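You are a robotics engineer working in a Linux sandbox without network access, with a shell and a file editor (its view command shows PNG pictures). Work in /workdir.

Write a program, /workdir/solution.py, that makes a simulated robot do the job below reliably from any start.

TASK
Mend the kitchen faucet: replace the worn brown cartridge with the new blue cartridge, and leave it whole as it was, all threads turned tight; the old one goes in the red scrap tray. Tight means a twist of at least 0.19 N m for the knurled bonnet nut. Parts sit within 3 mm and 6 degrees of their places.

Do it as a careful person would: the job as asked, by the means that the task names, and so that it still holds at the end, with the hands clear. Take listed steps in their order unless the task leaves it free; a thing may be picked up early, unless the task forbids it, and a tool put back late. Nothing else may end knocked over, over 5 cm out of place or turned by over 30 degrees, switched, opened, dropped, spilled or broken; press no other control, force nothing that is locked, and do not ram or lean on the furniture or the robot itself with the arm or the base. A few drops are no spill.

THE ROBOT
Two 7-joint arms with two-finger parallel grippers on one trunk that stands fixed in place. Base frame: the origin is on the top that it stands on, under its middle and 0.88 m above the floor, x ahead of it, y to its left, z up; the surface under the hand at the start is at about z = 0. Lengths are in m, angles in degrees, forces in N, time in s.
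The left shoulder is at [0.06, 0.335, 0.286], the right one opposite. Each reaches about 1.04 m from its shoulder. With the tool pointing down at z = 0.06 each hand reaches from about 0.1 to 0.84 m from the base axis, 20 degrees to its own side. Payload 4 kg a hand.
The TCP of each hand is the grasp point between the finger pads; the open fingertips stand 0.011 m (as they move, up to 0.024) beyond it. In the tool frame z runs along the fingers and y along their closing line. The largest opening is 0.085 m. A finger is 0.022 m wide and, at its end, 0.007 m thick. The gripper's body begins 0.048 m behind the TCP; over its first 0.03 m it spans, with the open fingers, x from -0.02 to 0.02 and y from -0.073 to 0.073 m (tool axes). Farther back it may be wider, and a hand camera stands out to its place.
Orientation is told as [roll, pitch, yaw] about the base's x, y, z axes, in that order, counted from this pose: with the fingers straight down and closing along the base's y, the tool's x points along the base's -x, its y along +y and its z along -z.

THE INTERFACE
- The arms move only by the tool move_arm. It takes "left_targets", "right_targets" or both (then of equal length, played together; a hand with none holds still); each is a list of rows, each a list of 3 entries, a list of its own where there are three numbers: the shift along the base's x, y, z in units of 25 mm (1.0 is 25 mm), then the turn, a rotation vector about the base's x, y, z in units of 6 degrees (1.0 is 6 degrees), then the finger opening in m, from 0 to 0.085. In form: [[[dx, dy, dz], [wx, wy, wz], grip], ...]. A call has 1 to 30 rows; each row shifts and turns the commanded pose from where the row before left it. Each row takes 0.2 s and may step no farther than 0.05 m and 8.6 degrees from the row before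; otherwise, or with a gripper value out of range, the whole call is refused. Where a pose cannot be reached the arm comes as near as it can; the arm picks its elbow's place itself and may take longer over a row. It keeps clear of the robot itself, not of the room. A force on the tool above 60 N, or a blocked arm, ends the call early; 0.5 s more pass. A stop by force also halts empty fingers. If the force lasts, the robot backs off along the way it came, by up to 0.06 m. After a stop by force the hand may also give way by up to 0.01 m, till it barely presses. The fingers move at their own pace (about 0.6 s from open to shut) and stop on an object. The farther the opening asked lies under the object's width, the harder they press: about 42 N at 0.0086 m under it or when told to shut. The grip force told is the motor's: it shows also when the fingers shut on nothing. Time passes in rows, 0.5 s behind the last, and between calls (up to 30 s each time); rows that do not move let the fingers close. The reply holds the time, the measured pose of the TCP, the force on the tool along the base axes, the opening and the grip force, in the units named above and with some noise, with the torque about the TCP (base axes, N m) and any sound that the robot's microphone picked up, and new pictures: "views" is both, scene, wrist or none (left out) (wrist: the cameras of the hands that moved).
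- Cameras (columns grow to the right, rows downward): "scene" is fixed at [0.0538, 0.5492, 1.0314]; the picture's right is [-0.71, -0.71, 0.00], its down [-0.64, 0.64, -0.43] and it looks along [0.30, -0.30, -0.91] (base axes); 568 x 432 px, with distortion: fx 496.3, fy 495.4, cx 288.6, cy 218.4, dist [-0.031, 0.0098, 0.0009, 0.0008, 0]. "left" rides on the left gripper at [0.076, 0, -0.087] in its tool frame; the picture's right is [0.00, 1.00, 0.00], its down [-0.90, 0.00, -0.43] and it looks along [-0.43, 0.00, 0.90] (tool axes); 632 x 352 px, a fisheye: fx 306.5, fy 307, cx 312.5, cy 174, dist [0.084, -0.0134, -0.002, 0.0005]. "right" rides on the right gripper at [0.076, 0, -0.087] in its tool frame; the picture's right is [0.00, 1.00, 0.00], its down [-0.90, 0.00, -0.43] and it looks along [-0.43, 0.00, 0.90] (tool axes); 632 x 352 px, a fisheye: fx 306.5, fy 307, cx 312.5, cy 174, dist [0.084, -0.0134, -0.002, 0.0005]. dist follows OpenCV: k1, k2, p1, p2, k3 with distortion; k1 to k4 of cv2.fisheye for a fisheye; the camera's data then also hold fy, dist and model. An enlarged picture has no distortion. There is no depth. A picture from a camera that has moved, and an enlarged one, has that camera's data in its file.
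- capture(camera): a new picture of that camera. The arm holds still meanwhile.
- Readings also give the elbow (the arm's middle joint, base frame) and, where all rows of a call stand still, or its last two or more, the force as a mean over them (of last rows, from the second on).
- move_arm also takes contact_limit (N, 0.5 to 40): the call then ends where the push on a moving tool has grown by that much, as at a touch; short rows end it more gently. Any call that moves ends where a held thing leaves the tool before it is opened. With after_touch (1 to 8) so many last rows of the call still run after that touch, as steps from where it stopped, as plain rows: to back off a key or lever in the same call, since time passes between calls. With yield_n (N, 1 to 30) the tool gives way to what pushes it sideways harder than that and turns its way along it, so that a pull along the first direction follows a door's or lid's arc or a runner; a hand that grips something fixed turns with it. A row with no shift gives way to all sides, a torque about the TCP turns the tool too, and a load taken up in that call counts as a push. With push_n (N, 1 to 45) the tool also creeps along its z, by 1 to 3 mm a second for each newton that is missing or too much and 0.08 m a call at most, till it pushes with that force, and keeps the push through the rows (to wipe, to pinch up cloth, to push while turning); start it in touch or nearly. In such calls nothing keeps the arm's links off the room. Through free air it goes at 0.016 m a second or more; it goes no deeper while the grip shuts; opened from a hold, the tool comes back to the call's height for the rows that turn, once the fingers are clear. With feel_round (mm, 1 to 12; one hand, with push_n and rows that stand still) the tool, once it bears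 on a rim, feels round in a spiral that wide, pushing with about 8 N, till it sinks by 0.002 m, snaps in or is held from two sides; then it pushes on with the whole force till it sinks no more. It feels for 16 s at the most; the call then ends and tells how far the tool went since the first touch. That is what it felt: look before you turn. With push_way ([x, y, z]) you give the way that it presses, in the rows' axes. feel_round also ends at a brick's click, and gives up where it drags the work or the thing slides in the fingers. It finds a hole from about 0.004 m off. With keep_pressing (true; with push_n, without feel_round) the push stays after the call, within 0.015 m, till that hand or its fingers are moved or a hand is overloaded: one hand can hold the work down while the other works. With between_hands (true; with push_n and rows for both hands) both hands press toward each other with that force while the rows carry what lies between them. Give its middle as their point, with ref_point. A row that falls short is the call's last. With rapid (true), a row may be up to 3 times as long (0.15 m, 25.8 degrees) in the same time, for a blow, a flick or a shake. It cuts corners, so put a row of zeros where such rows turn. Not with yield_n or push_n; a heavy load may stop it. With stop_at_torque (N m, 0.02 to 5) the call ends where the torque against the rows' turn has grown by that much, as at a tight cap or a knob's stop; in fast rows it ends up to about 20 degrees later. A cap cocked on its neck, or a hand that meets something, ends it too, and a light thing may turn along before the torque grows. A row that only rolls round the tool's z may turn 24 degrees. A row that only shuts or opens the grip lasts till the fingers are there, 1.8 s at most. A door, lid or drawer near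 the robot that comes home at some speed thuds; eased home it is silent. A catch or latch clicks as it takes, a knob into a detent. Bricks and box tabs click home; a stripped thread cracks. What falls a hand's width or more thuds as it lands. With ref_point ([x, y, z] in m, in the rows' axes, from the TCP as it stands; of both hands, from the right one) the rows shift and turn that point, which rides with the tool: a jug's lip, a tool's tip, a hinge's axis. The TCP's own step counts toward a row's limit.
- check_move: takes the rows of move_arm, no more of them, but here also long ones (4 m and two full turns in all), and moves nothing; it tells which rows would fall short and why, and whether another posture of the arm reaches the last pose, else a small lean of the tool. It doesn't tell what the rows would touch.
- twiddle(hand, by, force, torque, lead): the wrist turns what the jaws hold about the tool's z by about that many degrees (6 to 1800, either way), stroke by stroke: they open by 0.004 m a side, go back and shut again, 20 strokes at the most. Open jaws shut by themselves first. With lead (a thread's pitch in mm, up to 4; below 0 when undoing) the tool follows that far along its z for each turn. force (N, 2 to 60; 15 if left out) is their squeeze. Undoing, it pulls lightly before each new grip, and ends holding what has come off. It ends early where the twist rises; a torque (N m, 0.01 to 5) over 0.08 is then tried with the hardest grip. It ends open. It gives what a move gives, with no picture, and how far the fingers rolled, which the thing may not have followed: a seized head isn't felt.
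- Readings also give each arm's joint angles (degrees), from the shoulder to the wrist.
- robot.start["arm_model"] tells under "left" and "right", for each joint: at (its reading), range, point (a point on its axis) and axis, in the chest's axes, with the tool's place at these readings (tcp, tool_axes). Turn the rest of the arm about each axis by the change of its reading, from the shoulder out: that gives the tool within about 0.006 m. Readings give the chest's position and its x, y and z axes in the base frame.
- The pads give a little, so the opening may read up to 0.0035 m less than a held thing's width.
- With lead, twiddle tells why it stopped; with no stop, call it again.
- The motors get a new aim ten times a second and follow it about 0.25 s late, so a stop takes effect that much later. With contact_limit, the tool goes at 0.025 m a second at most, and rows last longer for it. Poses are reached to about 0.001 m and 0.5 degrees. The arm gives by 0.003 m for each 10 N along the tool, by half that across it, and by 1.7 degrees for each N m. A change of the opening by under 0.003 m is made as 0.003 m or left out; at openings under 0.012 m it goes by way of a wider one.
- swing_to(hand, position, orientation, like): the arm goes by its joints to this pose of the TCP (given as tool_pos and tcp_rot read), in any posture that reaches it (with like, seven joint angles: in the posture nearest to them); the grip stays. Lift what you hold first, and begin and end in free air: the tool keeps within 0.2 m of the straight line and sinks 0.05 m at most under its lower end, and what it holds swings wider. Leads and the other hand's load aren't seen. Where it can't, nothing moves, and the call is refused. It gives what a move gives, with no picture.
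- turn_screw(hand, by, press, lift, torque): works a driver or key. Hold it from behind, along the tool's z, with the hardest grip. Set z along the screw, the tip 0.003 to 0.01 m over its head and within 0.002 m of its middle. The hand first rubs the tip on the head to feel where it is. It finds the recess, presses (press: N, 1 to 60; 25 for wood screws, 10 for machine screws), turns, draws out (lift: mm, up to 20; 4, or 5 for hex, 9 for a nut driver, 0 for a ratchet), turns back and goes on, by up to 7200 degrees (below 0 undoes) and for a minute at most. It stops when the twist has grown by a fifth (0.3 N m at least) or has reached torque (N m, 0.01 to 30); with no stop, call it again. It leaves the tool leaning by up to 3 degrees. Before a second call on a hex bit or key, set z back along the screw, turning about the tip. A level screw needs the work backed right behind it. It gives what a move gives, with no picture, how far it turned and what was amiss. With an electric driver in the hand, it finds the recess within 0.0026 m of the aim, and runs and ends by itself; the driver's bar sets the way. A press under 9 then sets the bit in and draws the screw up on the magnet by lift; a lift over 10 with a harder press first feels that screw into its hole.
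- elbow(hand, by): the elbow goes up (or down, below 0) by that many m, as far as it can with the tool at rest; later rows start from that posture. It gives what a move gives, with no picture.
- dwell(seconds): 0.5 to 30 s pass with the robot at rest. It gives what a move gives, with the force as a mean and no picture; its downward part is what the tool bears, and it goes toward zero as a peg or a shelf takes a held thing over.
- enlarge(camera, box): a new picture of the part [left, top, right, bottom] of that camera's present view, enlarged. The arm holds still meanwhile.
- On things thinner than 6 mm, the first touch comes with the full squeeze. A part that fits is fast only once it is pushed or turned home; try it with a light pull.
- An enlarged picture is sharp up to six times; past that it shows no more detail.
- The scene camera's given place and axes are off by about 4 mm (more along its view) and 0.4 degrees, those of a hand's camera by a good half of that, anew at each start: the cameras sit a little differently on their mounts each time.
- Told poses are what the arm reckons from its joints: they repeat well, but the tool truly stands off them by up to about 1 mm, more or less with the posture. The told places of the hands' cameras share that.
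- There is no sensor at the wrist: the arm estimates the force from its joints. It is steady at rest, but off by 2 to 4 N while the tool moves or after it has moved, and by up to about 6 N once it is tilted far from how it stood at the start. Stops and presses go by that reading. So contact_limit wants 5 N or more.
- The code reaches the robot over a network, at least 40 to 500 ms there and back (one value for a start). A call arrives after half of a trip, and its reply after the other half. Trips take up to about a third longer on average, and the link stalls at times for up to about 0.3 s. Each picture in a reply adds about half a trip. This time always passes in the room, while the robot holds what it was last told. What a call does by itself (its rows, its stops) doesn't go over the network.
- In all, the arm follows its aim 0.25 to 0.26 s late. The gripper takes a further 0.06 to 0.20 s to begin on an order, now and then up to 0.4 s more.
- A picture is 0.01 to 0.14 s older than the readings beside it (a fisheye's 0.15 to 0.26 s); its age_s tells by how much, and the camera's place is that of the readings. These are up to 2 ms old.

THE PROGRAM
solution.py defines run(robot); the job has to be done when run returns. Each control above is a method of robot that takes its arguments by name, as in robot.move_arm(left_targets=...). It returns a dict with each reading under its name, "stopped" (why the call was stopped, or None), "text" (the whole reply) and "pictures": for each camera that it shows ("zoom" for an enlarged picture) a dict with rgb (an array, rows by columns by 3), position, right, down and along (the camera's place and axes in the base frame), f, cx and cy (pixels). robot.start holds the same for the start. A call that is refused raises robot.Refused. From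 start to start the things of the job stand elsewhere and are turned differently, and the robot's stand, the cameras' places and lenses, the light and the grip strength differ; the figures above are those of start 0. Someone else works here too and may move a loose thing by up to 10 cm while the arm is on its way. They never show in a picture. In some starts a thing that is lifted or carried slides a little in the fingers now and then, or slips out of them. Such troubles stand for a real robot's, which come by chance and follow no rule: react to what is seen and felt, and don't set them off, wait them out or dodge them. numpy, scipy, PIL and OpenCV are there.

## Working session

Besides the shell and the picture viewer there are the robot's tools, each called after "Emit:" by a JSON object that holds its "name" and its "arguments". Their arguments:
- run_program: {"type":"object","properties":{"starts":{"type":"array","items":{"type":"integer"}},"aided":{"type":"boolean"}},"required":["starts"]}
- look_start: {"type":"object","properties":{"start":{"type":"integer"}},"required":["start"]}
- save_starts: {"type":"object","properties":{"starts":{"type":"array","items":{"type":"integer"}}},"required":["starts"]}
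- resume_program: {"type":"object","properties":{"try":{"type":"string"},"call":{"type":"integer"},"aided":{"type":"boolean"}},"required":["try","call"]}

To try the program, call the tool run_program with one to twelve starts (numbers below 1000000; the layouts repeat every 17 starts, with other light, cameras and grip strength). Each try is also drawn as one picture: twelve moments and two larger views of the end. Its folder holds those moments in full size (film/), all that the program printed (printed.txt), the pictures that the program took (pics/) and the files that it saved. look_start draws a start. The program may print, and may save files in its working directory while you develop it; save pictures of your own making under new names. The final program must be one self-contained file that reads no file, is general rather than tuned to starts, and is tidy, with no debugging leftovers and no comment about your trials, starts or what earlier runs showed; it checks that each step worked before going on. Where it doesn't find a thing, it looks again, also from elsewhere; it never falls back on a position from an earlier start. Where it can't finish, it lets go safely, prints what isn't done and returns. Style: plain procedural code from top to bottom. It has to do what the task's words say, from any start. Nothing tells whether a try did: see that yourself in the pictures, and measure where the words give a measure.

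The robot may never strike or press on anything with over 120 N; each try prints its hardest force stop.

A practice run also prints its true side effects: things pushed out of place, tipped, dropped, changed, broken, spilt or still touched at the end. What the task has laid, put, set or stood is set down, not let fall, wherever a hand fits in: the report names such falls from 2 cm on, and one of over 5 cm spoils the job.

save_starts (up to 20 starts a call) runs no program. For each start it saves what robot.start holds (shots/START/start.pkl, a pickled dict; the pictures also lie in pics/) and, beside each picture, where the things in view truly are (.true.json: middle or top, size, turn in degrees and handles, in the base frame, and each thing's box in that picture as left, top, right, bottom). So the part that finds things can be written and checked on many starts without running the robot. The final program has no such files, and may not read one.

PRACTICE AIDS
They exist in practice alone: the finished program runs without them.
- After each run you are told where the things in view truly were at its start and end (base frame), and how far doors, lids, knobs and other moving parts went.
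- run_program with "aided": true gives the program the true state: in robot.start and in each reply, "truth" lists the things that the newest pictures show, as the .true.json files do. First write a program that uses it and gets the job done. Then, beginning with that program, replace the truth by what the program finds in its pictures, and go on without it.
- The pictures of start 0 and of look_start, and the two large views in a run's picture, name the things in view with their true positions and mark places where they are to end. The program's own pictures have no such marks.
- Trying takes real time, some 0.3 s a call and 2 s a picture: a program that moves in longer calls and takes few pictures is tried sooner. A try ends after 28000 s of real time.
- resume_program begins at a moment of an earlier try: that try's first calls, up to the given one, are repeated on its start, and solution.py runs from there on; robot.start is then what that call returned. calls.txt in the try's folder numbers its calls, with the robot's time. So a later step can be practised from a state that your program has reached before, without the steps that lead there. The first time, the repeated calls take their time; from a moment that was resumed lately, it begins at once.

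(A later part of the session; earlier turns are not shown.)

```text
truly, at the end (base frame, m): new blue cartridge middle [0.33, -0.218, 0.117], turned -83.0 degrees; dome cover middle [0.331, -0.218, 0.112], turned -84.0 degrees; lever handle middle [0.298, -0.222, 0.156], turned -83.0 degrees; worn brown cartridge middle [0.35, -0.508, 0.057], turned -90.0 degrees; red scrap tray top [0.354, -0.508, 0.019], turned -83.0 degrees; faucet body middle [0.283, -0.224, 0.058], turned -84.0 degrees; faucet job board middle [0.321, -0.22, 0.015], turned -83.0 degrees; laser measure middle [0.593, -0.181, 0.374], turned -173.0 degrees; laser measure button middle [0.608, -0.179, 0.391], slid to -0.0 (shut 0.0, open 0.003); voltage pen middle [0.579, -0.081, 0.37], turned -173.0 degrees; spares drawer middle [0.538, 0.346, 0.307], slid to 0.0 (shut 0.0, open 0.133); line laser middle [0.607, -0.31, 0.408], turned -173.0 degrees; faucet leaflet middle [0.57, -0.135, 0.133], turned -84.0 degrees; voltage pen button middle [0.626, -0.076, 0.383], slid to -0.0 (shut 0.0, open 0.003); line laser switch middle [0.617, -0.309, 0.463], turned to -25.0 degrees (shut -25.0, open 25.0); moisture meter middle [0.564, 0.018, 0.373], turned -173.0 degrees
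truly, parts that move: moisture meter button slides from 0 (shut) to 3 (open) mm: -0 at the start, -0 to -0 on the way, -0 at the end; voltage pen button slides from 0 (shut) to 3 (open) mm: -0 at the start, -0 to -0 on the way, -0 at the end; laser measure button slides from 0 (shut) to 3 (open) mm: -0 at the start, -0 to -0 on the way, -0 at the end; spares drawer slides from 0 (shut) to 133 (open) mm: 0 at the start, 0 to 0 on the way, 0 at the end; line laser switch turns from -25 (shut) to 25 (open) degrees: -25 at the start, -25 to -25 on the way, -25 at the end; sander switch turns from -25 (shut) to 25 (open) degrees: -25 at the start, -25 to -25 on the way, -25 at the end; charged battery gauge button slides from 0 (shut) to 2 (open) mm: -0 at the start, -0 to -0 on the way, -0 at the end; sander battery gauge button slides from 0 (shut) to 2 (open) mm: -0 at the start, -0 to -0 on the way, -0 at the end
Trying anew: the lever slipped out of the fingers.
The faucet is mended.

start 344: the program ran to its end; ended at 802 s after 450 calls; force stops 0; side effects: none; picture: runs/033_start344/film.png
truly, at the start (base frame, m): new blue cartridge middle [0.443, -0.314, 0.053], turned 94.0 degrees; dome cover middle [0.378, -0.173, 0.112], turned -79.0 degrees; lever handle middle [0.345, -0.179, 0.155], turned -79.0 degrees; red scrap tray top [0.422, -0.46, 0.019], turned -79.0 degrees; voltage pen middle [0.616, -0.018, 0.37], turned -169.0 degrees; moisture meter middle [0.595, 0.079, 0.373], turned -169.0 degrees; laser measure middle [0.637, -0.116, 0.374], turned -169.0 degrees; outlet tester middle [0.656, -0.377, 0.377], turned -79.0 degrees; laser measure button middle [0.653, -0.113, 0.391], slid to -0.0 (shut 0.0, open 0.003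); voltage pen button middle [0.663, -0.009, 0.383], slid to -0.0 (shut 0.0, open 0.003); stud finder middle [0.578, 0.198, 0.376], turned -169.0 degrees; tape measure middle [0.709, -0.499, 0.38], turned -99.0 degrees; faucet body middle [0.331, -0.182, 0.058], turned -79.0 degrees; faucet leaflet middle [0.608, -0.074, 0.133], turned -80.0 degrees; faucet job board middle [0.368, -0.175, 0.015], turned -79.0 degrees; line laser middle [0.661, -0.244, 0.408], turned -169.0 degrees
truly, at the end (base frame, m): new blue cartridge middle [0.377, -0.173, 0.117], turned -79.0 degrees; dome cover middle [0.379, -0.172, 0.112], turned -79.0 degrees; lever handle middle [0.346, -0.179, 0.156], turned -79.0 degrees; worn brown cartridge middle [0.419, -0.457, 0.057], turned -80.0 degrees; red scrap tray top [0.422, -0.46, 0.019], turned -79.0 degrees; faucet body middle [0.331, -0.182, 0.058], turned -79.0 degrees; faucet job board middle [0.369, -0.175, 0.015], turned -79.0 degrees; laser measure middle [0.637, -0.116, 0.374], turned -169.0 degrees; laser measure button middle [0.653, -0.113, 0.391], slid to -0.0 (shut 0.0, open 0.003); voltage pen middle [0.616, -0.018, 0.37], turned -169.0 degrees; spares drawer middle [0.545, 0.405, 0.307], slid to 0.0 (shut 0.0, open 0.133); line laser middle [0.661, -0.244, 0.408], turned -169.0 degrees; faucet leaflet middle [0.608, -0.074, 0.133], turned -80.0 degrees; voltage pen button middle [0.663, -0.009, 0.383], slid to -0.0 (shut 0.0, open 0.003); line laser switch middle [0.671, -0.242, 0.463], turned to -25.0 degrees (shut -25.0, open 25.0); moisture meter middle [0.595, 0.079, 0.373], turned -169.0 degrees
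truly, parts that move: laser measure button slides from 0 (shut) to 3 (open) mm: -0 at the start, -0 to -0 on the way, -0 at the end; voltage pen button slides from 0 (shut) to 3 (open) mm: -0 at the start, -0 to -0 on the way, -0 at the end; spares drawer slides from 0 (shut) to 133 (open) mm: 0 at the start, 0 to 0 on the way, 0 at the end; sander switch turns from -25 (shut) to 25 (open) degrees: -25 at the start, -25 to -25 on the way, -25 at the end; line laser switch turns from -25 (shut) to 25 (open) degrees: -25 at the start, -25 to -25 on the way, -25 at the end; charged battery gauge button slides from 0 (shut) to 2 (open) mm: -0 at the start, -0 to -0 on the way, -0 at the end; sanding pad turns from 0 (shut) to 360 (open) degrees: -0 at the start, -0 to -0 on the way, -0 at the end; sander battery gauge button slides from 0 (shut) to 2 (open) mm: -0 at the start, -0 to -0 on the way, -0 at the end
The faucet is mended.

start 345: the program ran to its end; ended at 742 s after 379 calls; force stops 0; side effects: none; picture: runs/033_start345/film.png
truly, at the start (base frame, m): new blue cartridge middle [0.278, 0.399, 0.053], turned -148.0 degrees; dome cover middle [0.216, 0.537, 0.112], turned -76.0 degrees; lever handle middle [0.184, 0.528, 0.155], turned -76.0 degrees; red scrap tray top [0.278, 0.253, 0.019], turned -76.0 degrees; carpenters pencil middle [0.59, 0.124, 0.364], turned -163.0 degrees; tape measure middle [0.568, 0.232, 0.38], turned -96.0 degrees; staple gun lever middle [0.598, 0.07, 0.134], turned to -0.0 degrees (shut 0.0, open 24.0); moisture meter middle [0.416, 0.803, 0.373], turned -166.0 degrees; voltage pen middle [0.444, 0.706, 0.37], turned -166.0 degrees; laser measure middle [0.471, 0.61, 0.374], turned -166.0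 degrees; moisture meter button middle [0.443, 0.809, 0.389], slid to -0.0 (shut 0.0, open 0.003); laser measure button middle [0.486, 0.614, 0.391], slid to -0.0 (shut 0.0, open 0.003); staple gun middle [0.573, 0.059, 0.058], turned -156.0 degrees; stud finder middle [0.391, 0.92, 0.376], turned -166.0 degrees; outlet tester middle [0.506, 0.351, 0.377], turned -76.0 degrees; faucet body middle [0.17, 0.525, 0.058], turned -76.0 degrees
truly, at the end (base frame, m): dome cover middle [0.217, 0.538, 0.112], turned -75.0 degrees; lever handle middle [0.183, 0.529, 0.156], turned -76.0 degrees; worn brown cartridge middle [0.272, 0.251, 0.057], turned -76.0 degrees; red scrap tray top [0.278, 0.254, 0.019], turned -76.0 degrees; faucet body middle [0.169, 0.525, 0.058], turned -76.0 degrees; faucet job board middle [0.206, 0.535, 0.015], turned -76.0 degrees; laser measure middle [0.471, 0.61, 0.374], turned -166.0 degrees; laser measure button middle [0.486, 0.614, 0.391], slid to -0.0 (shut 0.0, open 0.003); voltage pen middle [0.444, 0.706, 0.37], turned -166.0 degrees; line laser middle [0.503, 0.484, 0.408], turned -166.0 degrees; faucet leaflet middle [0.443, 0.649, 0.133], turned -76.0 degrees; line laser switch middle [0.513, 0.487, 0.463], turned to -25.0 degrees (shut -25.0, open 25.0); moisture meter middle [0.416, 0.803, 0.373], turned -166.0 degrees; outlet tester middle [0.506, 0.351, 0.377], turned -76.0 degrees; moisture meter button middle [0.443, 0.809, 0.389], slid to -0.0 (shut 0.0, open 0.003); red scrap tray middle [0.278, 0.254, 0.029], turned -76.0 degrees
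truly, parts that move: staple gun lever turns from 0 (shut) to 24 (open) degrees: -0 at the start, -0 to -0 on the way, -0 at the end; moisture meter button slides from 0 (shut) to 3 (open) mm: -0 at the start, -0 to -0 on the way, -0 at the end; laser measure button slides from 0 (shut) to 3 (open) mm: -0 at the start, -0 to -0 on the way, -0 at the end; stud finder button slides from 0 (shut) to 3 (open) mm: -0 at the start, -0 to -0 on the way, -0 at the end; line laser switch turns from -25 (shut) to 25 (open) degrees: -25 at the start, -25 to -25 on the way, -25 at the end; sander switch turns from -25 (shut) to 25 (open) degrees: -25 at the start, -25 to -25 on the way, -25 at the end; sanding pad turns from 0 (shut) to 360 (open) degrees: -0 at the start, -0 to -0 on the way, -0 at the end; spares drawer slides from 0 (shut) to 133 (open) mm: 0 at the start, 0 to 0 on the way, 0 at the end
The faucet is mended.

start 346: the program ran to its end; ended at 810 s after 374 calls; force stops 0; side effects: none; picture: runs/033_start346/film.png
truly, at the start (base frame, m): new blue cartridge middle [0.359, 0.2, 0.053], turned 44.0 degrees; dome cover middle [0.308, 0.393, 0.112], turned -85.0 degrees; lever handle middle [0.275, 0.39, 0.155], turned -85.0 degrees; red scrap tray top [0.325, 0.103, 0.019], turned -85.0 degrees; voltage pen middle [0.56, 0.525, 0.37], turned -175.0 degrees; laser measure middle [0.572, 0.425, 0.374], turned -175.0 degrees; moisture meter middle [0.548, 0.624, 0.373], turned -175.0 degrees; laser measure button middle [0.588, 0.427, 0.391], slid to -0.0 (shut 0.0, open 0.003); voltage pen button middle [0.607, 0.529, 0.383], slid to -0.0 (shut 0.0, open 0.003); moisture meter button middle [0.575, 0.626, 0.389], slid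 to -0.0 (shut 0.0, open 0.003); sander switch middle [0.509, 0.083, 0.108], turned to -25.0 degrees (shut -25.0, open 25.0); outlet tester middle [0.566, 0.164, 0.377], turned -85.0 degrees; tape measure middle [0.608, 0.037, 0.38], turned -105.0 degrees; carpenters pencil middle [0.613, -0.073, 0.364], turned -172.0 degrees; line laser middle [0.584, 0.296, 0.408], turned -175.0 degrees; red scrap tray middle [0.325, 0.103, 0.029], turned -85.0 degrees
truly, at the end (base frame, m): dome cover middle [0.309, 0.393, 0.112], turned -84.0 degrees; lever handle middle [0.275, 0.39, 0.156], turned -85.0 degrees; worn brown cartridge middle [0.325, 0.099, 0.057], turned -78.0 degrees; red scrap tray top [0.325, 0.103, 0.019], turned -85.0 degrees; faucet body middle [0.261, 0.389, 0.058], turned -85.0 degrees; faucet job board middle [0.299, 0.392, 0.015], turned -85.0 degrees; laser measure middle [0.572, 0.425, 0.374], turned -175.0 degrees; laser measure button middle [0.588, 0.427, 0.391], slid to -0.0 (shut 0.0, open 0.003); voltage pen middle [0.56, 0.525, 0.37], turned -175.0 degrees; line laser middle [0.584, 0.296, 0.408], turned -175.0 degrees; faucet leaflet middle [0.543, 0.456, 0.133], turned -87.0 degrees; voltage pen button middle [0.607, 0.529, 0.383], slid to -0.0 (shut 0.0, open 0.003); line laser switch middle [0.594, 0.297, 0.463], turned to -25.0 degrees (shut -25.0, open 25.0); moisture meter middle [0.548, 0.624, 0.373], turned -175.0 degrees; outlet tester middle [0.566, 0.164, 0.377], turned -85.0 degrees; moisture meter button middle [0.575, 0.626, 0.389], slid to -0.0 (shut 0.0, open 0.003)
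truly, parts that move: laser measure button slides from 0 (shut) to 3 (open) mm: -0 at the start, -0 to -0 on the way, -0 at the end; voltage pen button slides from 0 (shut) to 3 (open) mm: -0 at the start, -0 to -0 on the way, -0 at the end; moisture meter button slides from 0 (shut) to 3 (open) mm: -0 at the start, -0 to -0 on the way, -0 at the end; sander switch turns from -25 (shut) to 25 (open) degrees: -25 at the start, -25 to -25 on the way, -25 at the end; line laser switch turns from -25 (shut) to 25 (open) degrees: -25 at the start, -25 to -25 on the way, -25 at the end; spares drawer slides from 0 (shut) to 133 (open) mm: 0 at the start, 0 to 0 on the way, 0 at the end; sanding pad turns from 0 (shut) to 360 (open) degrees: -0 at the start, -0 to -0 on the way, -0 at the end; sander battery gauge button slides from 0 (shut) to 2 (open) mm: -0 at the start, -0 to -0 on the way, -0 at the end
Trying anew: the bonnet nut slipped out of the fingers.
Trying anew: the bonnet nut slipped out of the fingers.
The faucet is mended.

start 347: the program ran to its end; ended at 793 s after 387 calls; force stops 0; side effects: none; picture: runs/033_start347/film.png
truly, at the start (base frame, m): new blue cartridge middle [0.166, 0.186, 0.053], turned 178.0 degrees; dome cover middle [0.263, 0.383, 0.112], turned -88.0 degrees; lever handle middle [0.229, 0.382, 0.155], turned -88.0 degrees; red scrap tray top [0.263, 0.093, 0.019], turned -88.0 degrees; tape measure middle [0.541, 0.01, 0.38], turned -108.0 degrees; outlet tester middle [0.507, 0.139, 0.377], turned -88.0 degrees; carpenters pencil middle [0.54, -0.1, 0.364], turned -175.0 degrees; laser measure middle [0.528, 0.4, 0.374], turned -178.0 degrees; line laser middle [0.532, 0.27, 0.408], turned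 -178.0 degrees; sander switch middle [0.446, 0.062, 0.108], turned to -25.0 degrees (shut -25.0, open 25.0); voltage pen middle [0.522, 0.5, 0.37], turned -178.0 degrees; staple gun lever middle [0.537, -0.155, 0.134], turned to -0.0 degrees (shut 0.0, open 24.0); orbital sander middle [0.49, 0.049, 0.078], turned 92.0 degrees; moisture meter middle [0.515, 0.6, 0.373], turned -178.0 degrees; sander battery middle [0.566, 0.064, 0.083], turned 92.0 degrees; red scrap tray middle [0.263, 0.093, 0.029], turned -88.0 degrees
truly, at the end (base frame, m): dome cover middle [0.264, 0.384, 0.112], turned -88.0 degrees; lever handle middle [0.23, 0.382, 0.156], turned -88.0 degrees; worn brown cartridge middle [0.263, 0.093, 0.057], turned -87.0 degrees; red scrap tray top [0.263, 0.093, 0.019], turned -88.0 degrees; faucet body middle [0.215, 0.381, 0.058], turned -88.0 degrees; faucet job board middle [0.253, 0.383, 0.015], turned -88.0 degrees; laser measure middle [0.528, 0.4, 0.374], turned -178.0 degrees; voltage pen middle [0.522, 0.5, 0.37], turned -178.0 degrees; line laser middle [0.532, 0.27, 0.408], turned -178.0 degrees; faucet leaflet middle [0.498, 0.443, 0.133], turned -90.0 degrees; moisture meter middle [0.515, 0.6, 0.373], turned -178.0 degrees; outlet tester middle [0.507, 0.139, 0.377], turned -88.0 degrees; red scrap tray middle [0.263, 0.093, 0.029], turned -88.0 degrees; sander switch middle [0.446, 0.062, 0.108], turned to -25.0 degrees (shut -25.0, open 25.0); carpenters pencil middle [0.54, -0.1, 0.364], turned -175.0 degrees; stud finder middle [0.516, 0.72, 0.376], turned -178.0 degrees
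truly, parts that move: sander switch turns from -25 (shut) to 25 (open) degrees: -25 at the start, -25 to -25 on the way, -25 at the end; staple gun lever turns from 0 (shut) to 24 (open) degrees: -0 at the start, -0 to -0 on the way, -0 at the end; stud finder button slides from 0 (shut) to 3 (open) mm: -0 at the start, -0 to -0 on the way, -0 at the end; spares drawer slides from 0 (shut) to 133 (open) mm: 0 at the start, 0 to 0 on the way, 0 at the end; sander battery gauge button slides from 0 (shut) to 2 (open) mm: -0 at the start, -0 to -0 on the way, -0 at the end; sanding pad turns from 0 (shut) to 360 (open) degrees: -0 at the start, -0 to -0 on the way, -0 at the end
The faucet is mended.

start 348: the program ran to its end; ended at 1119 s after 479 calls; force stops 0; side effects: none; picture: runs/033_start348/film.png
truly, at the start (base frame, m): new blue cartridge middle [0.493, -0.361, 0.053], turned -130.0 degrees; dome cover middle [0.406, -0.206, 0.112], turned -80.0 degrees; lever handle middle [0.373, -0.211, 0.155], turned -80.0 degrees; red scrap tray top [0.445, -0.493, 0.019], turned -80.0 degrees; moisture meter middle [0.628, 0.043, 0.373], turned -170.0 degrees; voltage pen middle [0.647, -0.056, 0.37], turned -170.0 degrees; moisture meter button middle [0.655, 0.047, 0.389], slid to -0.0 (shut 0.0, open 0.003); laser measure middle [0.666, -0.154, 0.374], turned -170.0 degrees; stud finder middle [0.613, 0.162, 0.376], turned -170.0 degrees; outlet tester middle [0.68, -0.415, 0.377], turned -80.0 degrees; sander switch middle [0.63, -0.5, 0.108], turned to -25.0 degrees (shut -25.0, open 25.0); red scrap tray middle [0.445, -0.493, 0.029], turned -80.0 degrees; tape measure middle [0.731, -0.538, 0.38], turned -100.0 degrees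; line laser middle [0.688, -0.282, 0.408], turned -170.0 degrees; line laser switch middle [0.698, -0.28, 0.463], turned to -25.0 degrees (shut -25.0, open 25.0); orbital sander middle [0.675, -0.506, 0.078], turned 100.0 degrees
truly, at the end (base frame, m): new blue cartridge middle [0.405, -0.206, 0.117], turned -80.0 degrees; dome cover middle [0.407, -0.205, 0.112], turned -81.0 degrees; lever handle middle [0.373, -0.211, 0.156], turned -81.0 degrees; worn brown cartridge middle [0.443, -0.495, 0.057], turned -80.0 degrees; red scrap tray top [0.445, -0.493, 0.019], turned -80.0 degrees; faucet body middle [0.359, -0.214, 0.058], turned -80.0 degrees; faucet job board middle [0.397, -0.207, 0.015], turned -80.0 degrees; laser measure middle [0.666, -0.154, 0.374], turned -170.0 degrees; laser measure button middle [0.682, -0.151, 0.391], slid to -0.0 (shut 0.0, open 0.003); voltage pen middle [0.647, -0.056, 0.37], turned -170.0 degrees; line laser middle [0.688, -0.282, 0.408], turned -170.0 degrees; faucet leaflet middle [0.644, -0.137, 0.133], turned -79.0 degrees; voltage pen button middle [0.694, -0.048, 0.383], slid to -0.0 (shut 0.0, open 0.003); line laser switch middle [0.698, -0.28, 0.463], turned to -25.0 degrees (shut -25.0, open 25.0); moisture meter middle [0.628, 0.043, 0.373], turned -170.0 degrees; spares drawer middle [0.584, 0.369, 0.307], slid to 0.0 (shut 0.0, open 0.133)
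truly, parts that move: moisture meter button slides from 0 (shut) to 3 (open) mm: -0 at the start, -0 to -0 on the way, -0 at the end; sander switch turns from -25 (shut) to 25 (open) degrees: -25 at the start, -25 to -25 on the way, -25 at the end; line laser switch turns from -25 (shut) to 25 (open) degrees: -25 at the start, -25 to -25 on the way, -25 at the end; spares drawer slides from 0 (shut) to 133 (open) mm: 0 at the start, 0 to 0 on the way, 0 at the end; sanding pad turns from 0 (shut) to 360 (open) degrees: -0 at the start, -0 to -0 on the way, -0 at the end; sander battery gauge button slides from 0 (shut) to 2 (open) mm: -0 at the start, -0 to -0 on the way, -0 at the end; laser measure button slides from 0 (shut) to 3 (open) mm: -0 at the start, -0 to -0 on the way, -0 at the end; voltage pen button slides from 0 (shut) to 3 (open) mm: -0 at the start, -0 to -0 on the way, -0 at the end
Trying anew: the new cartridge slipped out of the fingers.
The faucet is mended.

start 349: the program ran to its end; ended at 930 s after 440 calls; force stops 0; side effects: none; picture: runs/033_start349/film.png
truly, at the start (base frame, m): new blue cartridge middle [0.421, 0.139, 0.053], turned -53.0 degrees; dome cover middle [0.441, 0.332, 0.112], turned -103.0 degrees; lever handle middle [0.408, 0.34, 0.155], turned -103.0 degrees; red scrap tray top [0.364, 0.052, 0.019], turned -103.0 degrees; outlet tester middle [0.611, 0.032, 0.377], turned -103.0 degrees; tape measure middle [0.61, -0.101, 0.38], turned -123.0 degrees; carpenters pencil middle [0.58, -0.207, 0.364], turned 170.0 degrees; sander switch middle [0.531, -0.026, 0.108], turned to -25.0 degrees (shut -25.0, open 25.0); line laser middle [0.67, 0.152, 0.408], turned 167.0 degrees;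 red scrap tray middle [0.364, 0.052, 0.029], turned -103.0 degrees; laser measure middle [0.7, 0.278, 0.374], turned 167.0 degrees; orbital sander middle [0.571, -0.05, 0.078], turned 77.0 degrees; voltage pen middle [0.721, 0.376, 0.37], turned 167.0 degrees; laser measure button middle [0.716, 0.275, 0.391], slid to -0.0 (shut 0.0, open 0.003); moisture meter middle [0.741, 0.474, 0.373], turned 167.0 degrees; faucet body middle [0.394, 0.343, 0.058], turned -103.0 degrees
truly, at the end (base frame, m): dome cover middle [0.441, 0.332, 0.112], turned -103.0 degrees; lever handle middle [0.408, 0.339, 0.156], turned -103.0 degrees; worn brown cartridge middle [0.364, 0.051, 0.057], turned -104.0 degrees; red scrap tray top [0.364, 0.052, 0.019], turned -103.0 degrees; faucet body middle [0.394, 0.343, 0.058], turned -104.0 degrees; faucet job board middle [0.431, 0.334, 0.015], turned -103.0 degrees; laser measure middle [0.7, 0.278, 0.374], turned 167.0 degrees; line laser middle [0.67, 0.152, 0.408], turned 167.0 degrees; faucet leaflet middle [0.683, 0.294, 0.133], turned -103.0 degrees; outlet tester middle [0.611, 0.032, 0.377], turned -103.0 degrees; red scrap tray middle [0.364, 0.052, 0.029], turned -103.0 degrees; sander switch middle [0.531, -0.026, 0.108], turned to -25.0 degrees (shut -25.0, open 25.0)
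truly, parts that move: sander switch turns from -25 (shut) to 25 (open) degrees: -25 at the start, -25 to -25 on the way, -25 at the end; laser measure button slides from 0 (shut) to 3 (open) mm: -0 at the start, -0 to -0 on the way, -0 at the end; sanding pad turns from 0 (shut) to 360 (open) degrees: -0 at the start, -0 to -0 on the way, -0 at the end; stud finder button slides from 0 (shut) to 3 (open) mm: -0 at the start, -0 to -0 on the way, -0 at the end; spares drawer slides from 0 (shut) to 133 (open) mm: 0 at the start, 0 to 0 on the way, 0 at the end; sander battery gauge button slides from 0 (shut) to 2 (open) mm: -0 at the start, -0 to -0 on the way, -0 at the end; staple gun lever turns from 0 (shut) to 24 (open) degrees: -0 at the start, -0 to -0 on the way, -0 at the end
Trying anew: the dome cover is not where it was.
The faucet is mended.

start 350: the program ran to its end; ended at 787 s after 423 calls; force stops 0; side effects: none; picture: runs/033_start350/film.png
truly, at the start (base frame, m): new blue cartridge middle [0.308, 0.156, 0.053], turned 160.0 degrees; dome cover middle [0.429, 0.271, 0.112], turned -104.0 degrees; lever handle middle [0.397, 0.279, 0.155], turned -104.0 degrees; red scrap tray top [0.348, -0.008, 0.019], turned -104.0 degrees; outlet tester middle [0.595, -0.032, 0.377], turned -104.0 degrees; line laser middle [0.656, 0.087, 0.408], turned 166.0 degrees; tape measure middle [0.592, -0.165, 0.38], turned -124.0 degrees; laser measure middle [0.688, 0.213, 0.374], turned 166.0 degrees; moisture meter middle [0.732, 0.408, 0.373], turned 166.0 degrees; sander switch middle [0.514, -0.089, 0.108], turned to -25.0 degrees (shut -25.0, open 25.0); stud finder middle [0.767, 0.523, 0.376], turned 166.0 degrees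; voltage pen middle [0.71, 0.31, 0.37], turned 166.0 degrees; carpenters pencil middle [0.56, -0.271, 0.364], turned 169.0 degrees; red scrap tray middle [0.348, -0.008, 0.029], turned -104.0 degrees; faucet body middle [0.383, 0.282, 0.058], turned -104.0 degrees; voltage pen button middle [0.756, 0.299, 0.383], slid to -0.0 (shut 0.0, open 0.003)
truly, at the end (base frame, m): dome cover middle [0.43, 0.27, 0.112], turned -104.0 degrees; lever handle middle [0.397, 0.279, 0.156], turned -105.0 degrees; worn brown cartridge middle [0.348, -0.011, 0.057], turned -104.0 degrees; red scrap tray top [0.348, -0.008, 0.019], turned -104.0 degrees; faucet body middle [0.383, 0.282, 0.058], turned -104.0 degrees; faucet job board middle [0.42, 0.273, 0.015], turned -104.0 degrees; faucet leaflet middle [0.658, 0.224, 0.133], turned -104.0 degrees; outlet tester middle [0.595, -0.032, 0.377], turned -104.0 degrees; red scrap tray middle [0.348, -0.008, 0.029], turned -104.0 degrees; sander switch middle [0.514, -0.089, 0.108], turned to -25.0 degrees (shut -25.0, open 25.0)
truly, parts that move: sander switch turns from -25 (shut) to 25 (open) degrees: -25 at the start, -25 to -25 on the way, -25 at the end; voltage pen button slides from 0 (shut) to 3 (open) mm: -0 at the start, -0 to -0 on the way, -0 at the end; sanding pad turns from 0 (shut) to 360 (open) degrees: -0 at the start, -0 to -0 on the way, -0 at the end; spares drawer slides from 0 (shut) to 133 (open) mm: 0 at the start, 0 to 0 on the way, 0 at the end; wedges drawer slides from 0 (shut) to 133 (open) mm: 0 at the start, 0 to 0 on the way, 0 at the end; sander battery gauge button slides from 0 (shut) to 2 (open) mm: -0 at the start, -0 to -0 on the way, -0 at the end; staple gun lever turns from 0 (shut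) to 24 (open) degrees: -0 at the start, -0 to -0 on the way, -0 at the end
The faucet is mended.

start 351: the program ran to its end; ended at 757 s after 399 calls; force stops 0; side effects: none; picture: runs/033_start351/film.png
truly, at the start (base frame, m): new blue cartridge middle [0.466, -0.36, 0.053], turned -29.0 degrees; dome cover middle [0.381, -0.189, 0.112], turned -81.0 degrees; lever handle middle [0.348, -0.194, 0.155], turned -81.0 degrees; red scrap tray top [0.417, -0.477, 0.019], turned -81.0 degrees; moisture meter middle [0.604, 0.057, 0.373], turned -171.0 degrees; voltage pen middle [0.623, -0.041, 0.37], turned -171.0 degrees; stud finder middle [0.591, 0.177, 0.376], turned -171.0 degrees; laser measure middle [0.641, -0.139, 0.374], turned -171.0 degrees; stud finder button middle [0.606, 0.179, 0.395], slid to -0.0 (shut 0.0, open 0.003); laser measure button middle [0.657, -0.137, 0.391], slid to -0.0 (shut 0.0, open 0.003); tape measure middle [0.703, -0.525, 0.38], turned -101.0 degrees; sander switch middle [0.601, -0.485, 0.108], turned to -25.0 degrees (shut -25.0, open 25.0); filled panel middle [0.417, -0.702, 0.01], turned -78.0 degrees; outlet tester middle [0.653, -0.401, 0.377], turned -81.0 degrees; line laser middle [0.662, -0.268, 0.408], turned -171.0 degrees; red scrap tray middle [0.417, -0.477, 0.029], turned -81.0 degrees
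truly, at the end (base frame, m): new blue cartridge middle [0.379, -0.189, 0.117], turned -80.0 degrees; dome cover middle [0.38, -0.189, 0.112], turned -86.0 degrees; lever handle middle [0.347, -0.195, 0.156], turned -81.0 degrees; worn brown cartridge middle [0.417, -0.477, 0.057], turned -80.0 degrees; red scrap tray top [0.417, -0.477, 0.019], turned -81.0 degrees; faucet body middle [0.333, -0.197, 0.058], turned -81.0 degrees; faucet job board middle [0.371, -0.191, 0.015], turned -81.0 degrees; laser measure middle [0.641, -0.139, 0.374], turned -171.0 degrees; laser measure button middle [0.657, -0.137, 0.391], slid to -0.0 (shut 0.0, open 0.003); voltage pen middle [0.623, -0.041, 0.37], turned -171.0 degrees; line laser middle [0.662, -0.268, 0.408], turned -171.0 degrees; faucet leaflet middle [0.603, -0.125, 0.133], turned -81.0 degrees; wedges drawer middle [0.563, 0.384, 0.385], slid to 0.0 (shut 0.0, open 0.133); spares drawer middle [0.563, 0.384, 0.307], slid to 0.0 (shut 0.0, open 0.133); moisture meter middle [0.604, 0.057, 0.373], turned -171.0 degrees; outlet tester middle [0.653, -0.401, 0.377], turned -81.0 degrees
truly, parts that move: stud finder button slides from 0 (shut) to 3 (open) mm: -0 at the start, -0 to -0 on the way, -0 at the end; laser measure button slides from 0 (shut) to 3 (open) mm: -0 at the start, -0 to -0 on the way, -0 at the end; sander switch turns from -25 (shut) to 25 (open) degrees: -25 at the start, -25 to -25 on the way, -25 at the end; wedges drawer slides from 0 (shut) to 133 (open) mm: 0 at the start, 0 to 0 on the way, 0 at the end; spares drawer slides from 0 (shut) to 133 (open) mm: 0 at the start, 0 to 0 on the way, 0 at the end; staple gun lever turns from 0 (shut) to 24 (open) degrees: -0 at the start, -0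 to -0 on the way, -0 at the end; sanding pad turns from 0 (shut) to 360 (open) degrees: -0 at the start, -0 to -0 on the way, -0 at the end; sander battery gauge button slides from 0 (shut) to 2 (open) mm: -0 at the start, -0 to -0 on the way, -0 at the end
The faucet is mended.
```

```bash
cd /workdir && cmp solution.py dev/final_c.py && cmp solution.py runs/033_start351/solution.py && echo "same as run" ; for d in runs/033_start*; do echo "== $d: $(tr '\n' '|' < $d/printed.txt)"; done; head -5 runs/033_start346/calls.txt | cut -c1-300; grep -i -c -E "snap" runs/033_start*/calls.txt; grep -i -E "thud|crack" runs/033_start*/calls.txt | cut -c1-250 | head -20
```

```text
same as run
== runs/033_start340: The faucet is mended.|
== runs/033_start341: The faucet is mended.|
== runs/033_start342: The faucet is mended.|
== runs/033_start343: Trying anew: the lever slipped out of the fingers.|The faucet is mended.|
== runs/033_start344: The faucet is mended.|
== runs/033_start345: The faucet is mended.|
== runs/033_start346: Trying anew: the bonnet nut slipped out of the fingers.|Trying anew: the bonnet nut slipped out of the fingers.|The faucet is mended.|
== runs/033_start347: The faucet is mended.|
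== runs/033_start348: Trying anew: the new cartridge slipped out of the fingers.|The faucet is mended.|
== runs/033_start349: Trying anew: the dome cover is not where it was.|The faucet is mended.|
== runs/033_start350: The faucet is mended.|
== runs/033_start351: The faucet is mended.|
1 5.4 s move_arm
2 7.3 s move_arm
3 10.4 s move_arm
4 12.6 s move_arm
5 16.7 s swing_to
runs/033_start340/calls.txt:0
runs/033_start341/calls.txt:0
runs/033_start342/calls.txt:0
runs/033_start343/calls.txt:0
runs/033_start344/calls.txt:0
runs/033_start345/calls.txt:0
runs/033_start346/calls.txt:0
runs/033_start347/calls.txt:0
runs/033_start348/calls.txt:0
runs/033_start349/calls.txt:0
runs/033_start350/calls.txt:0
runs/033_start351/calls.txt:0
```

View /workdir/runs/033_start348/film.png

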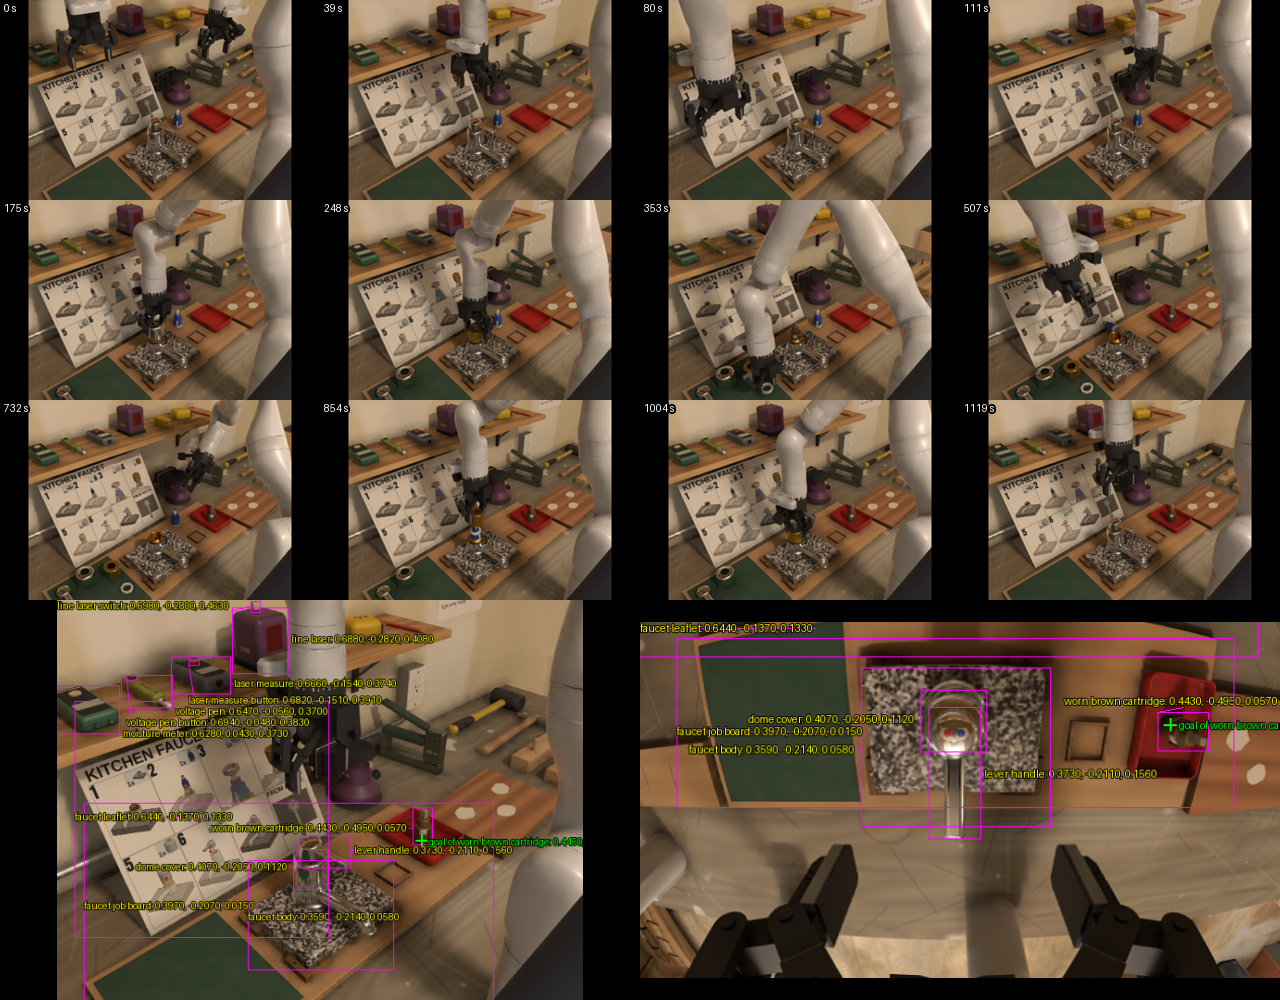

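View /workdir/runs/033_start346/film.png

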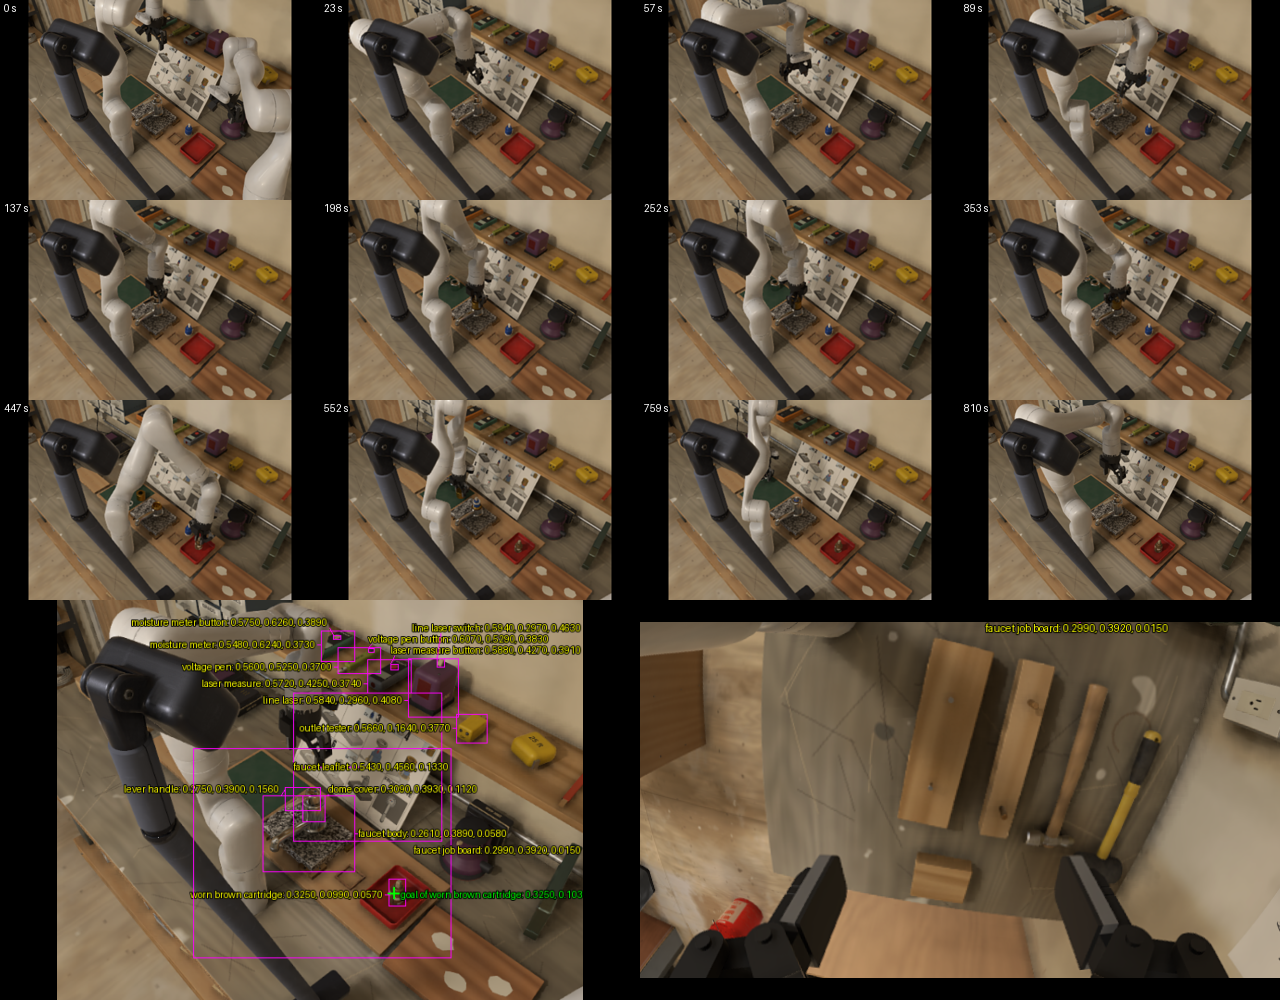

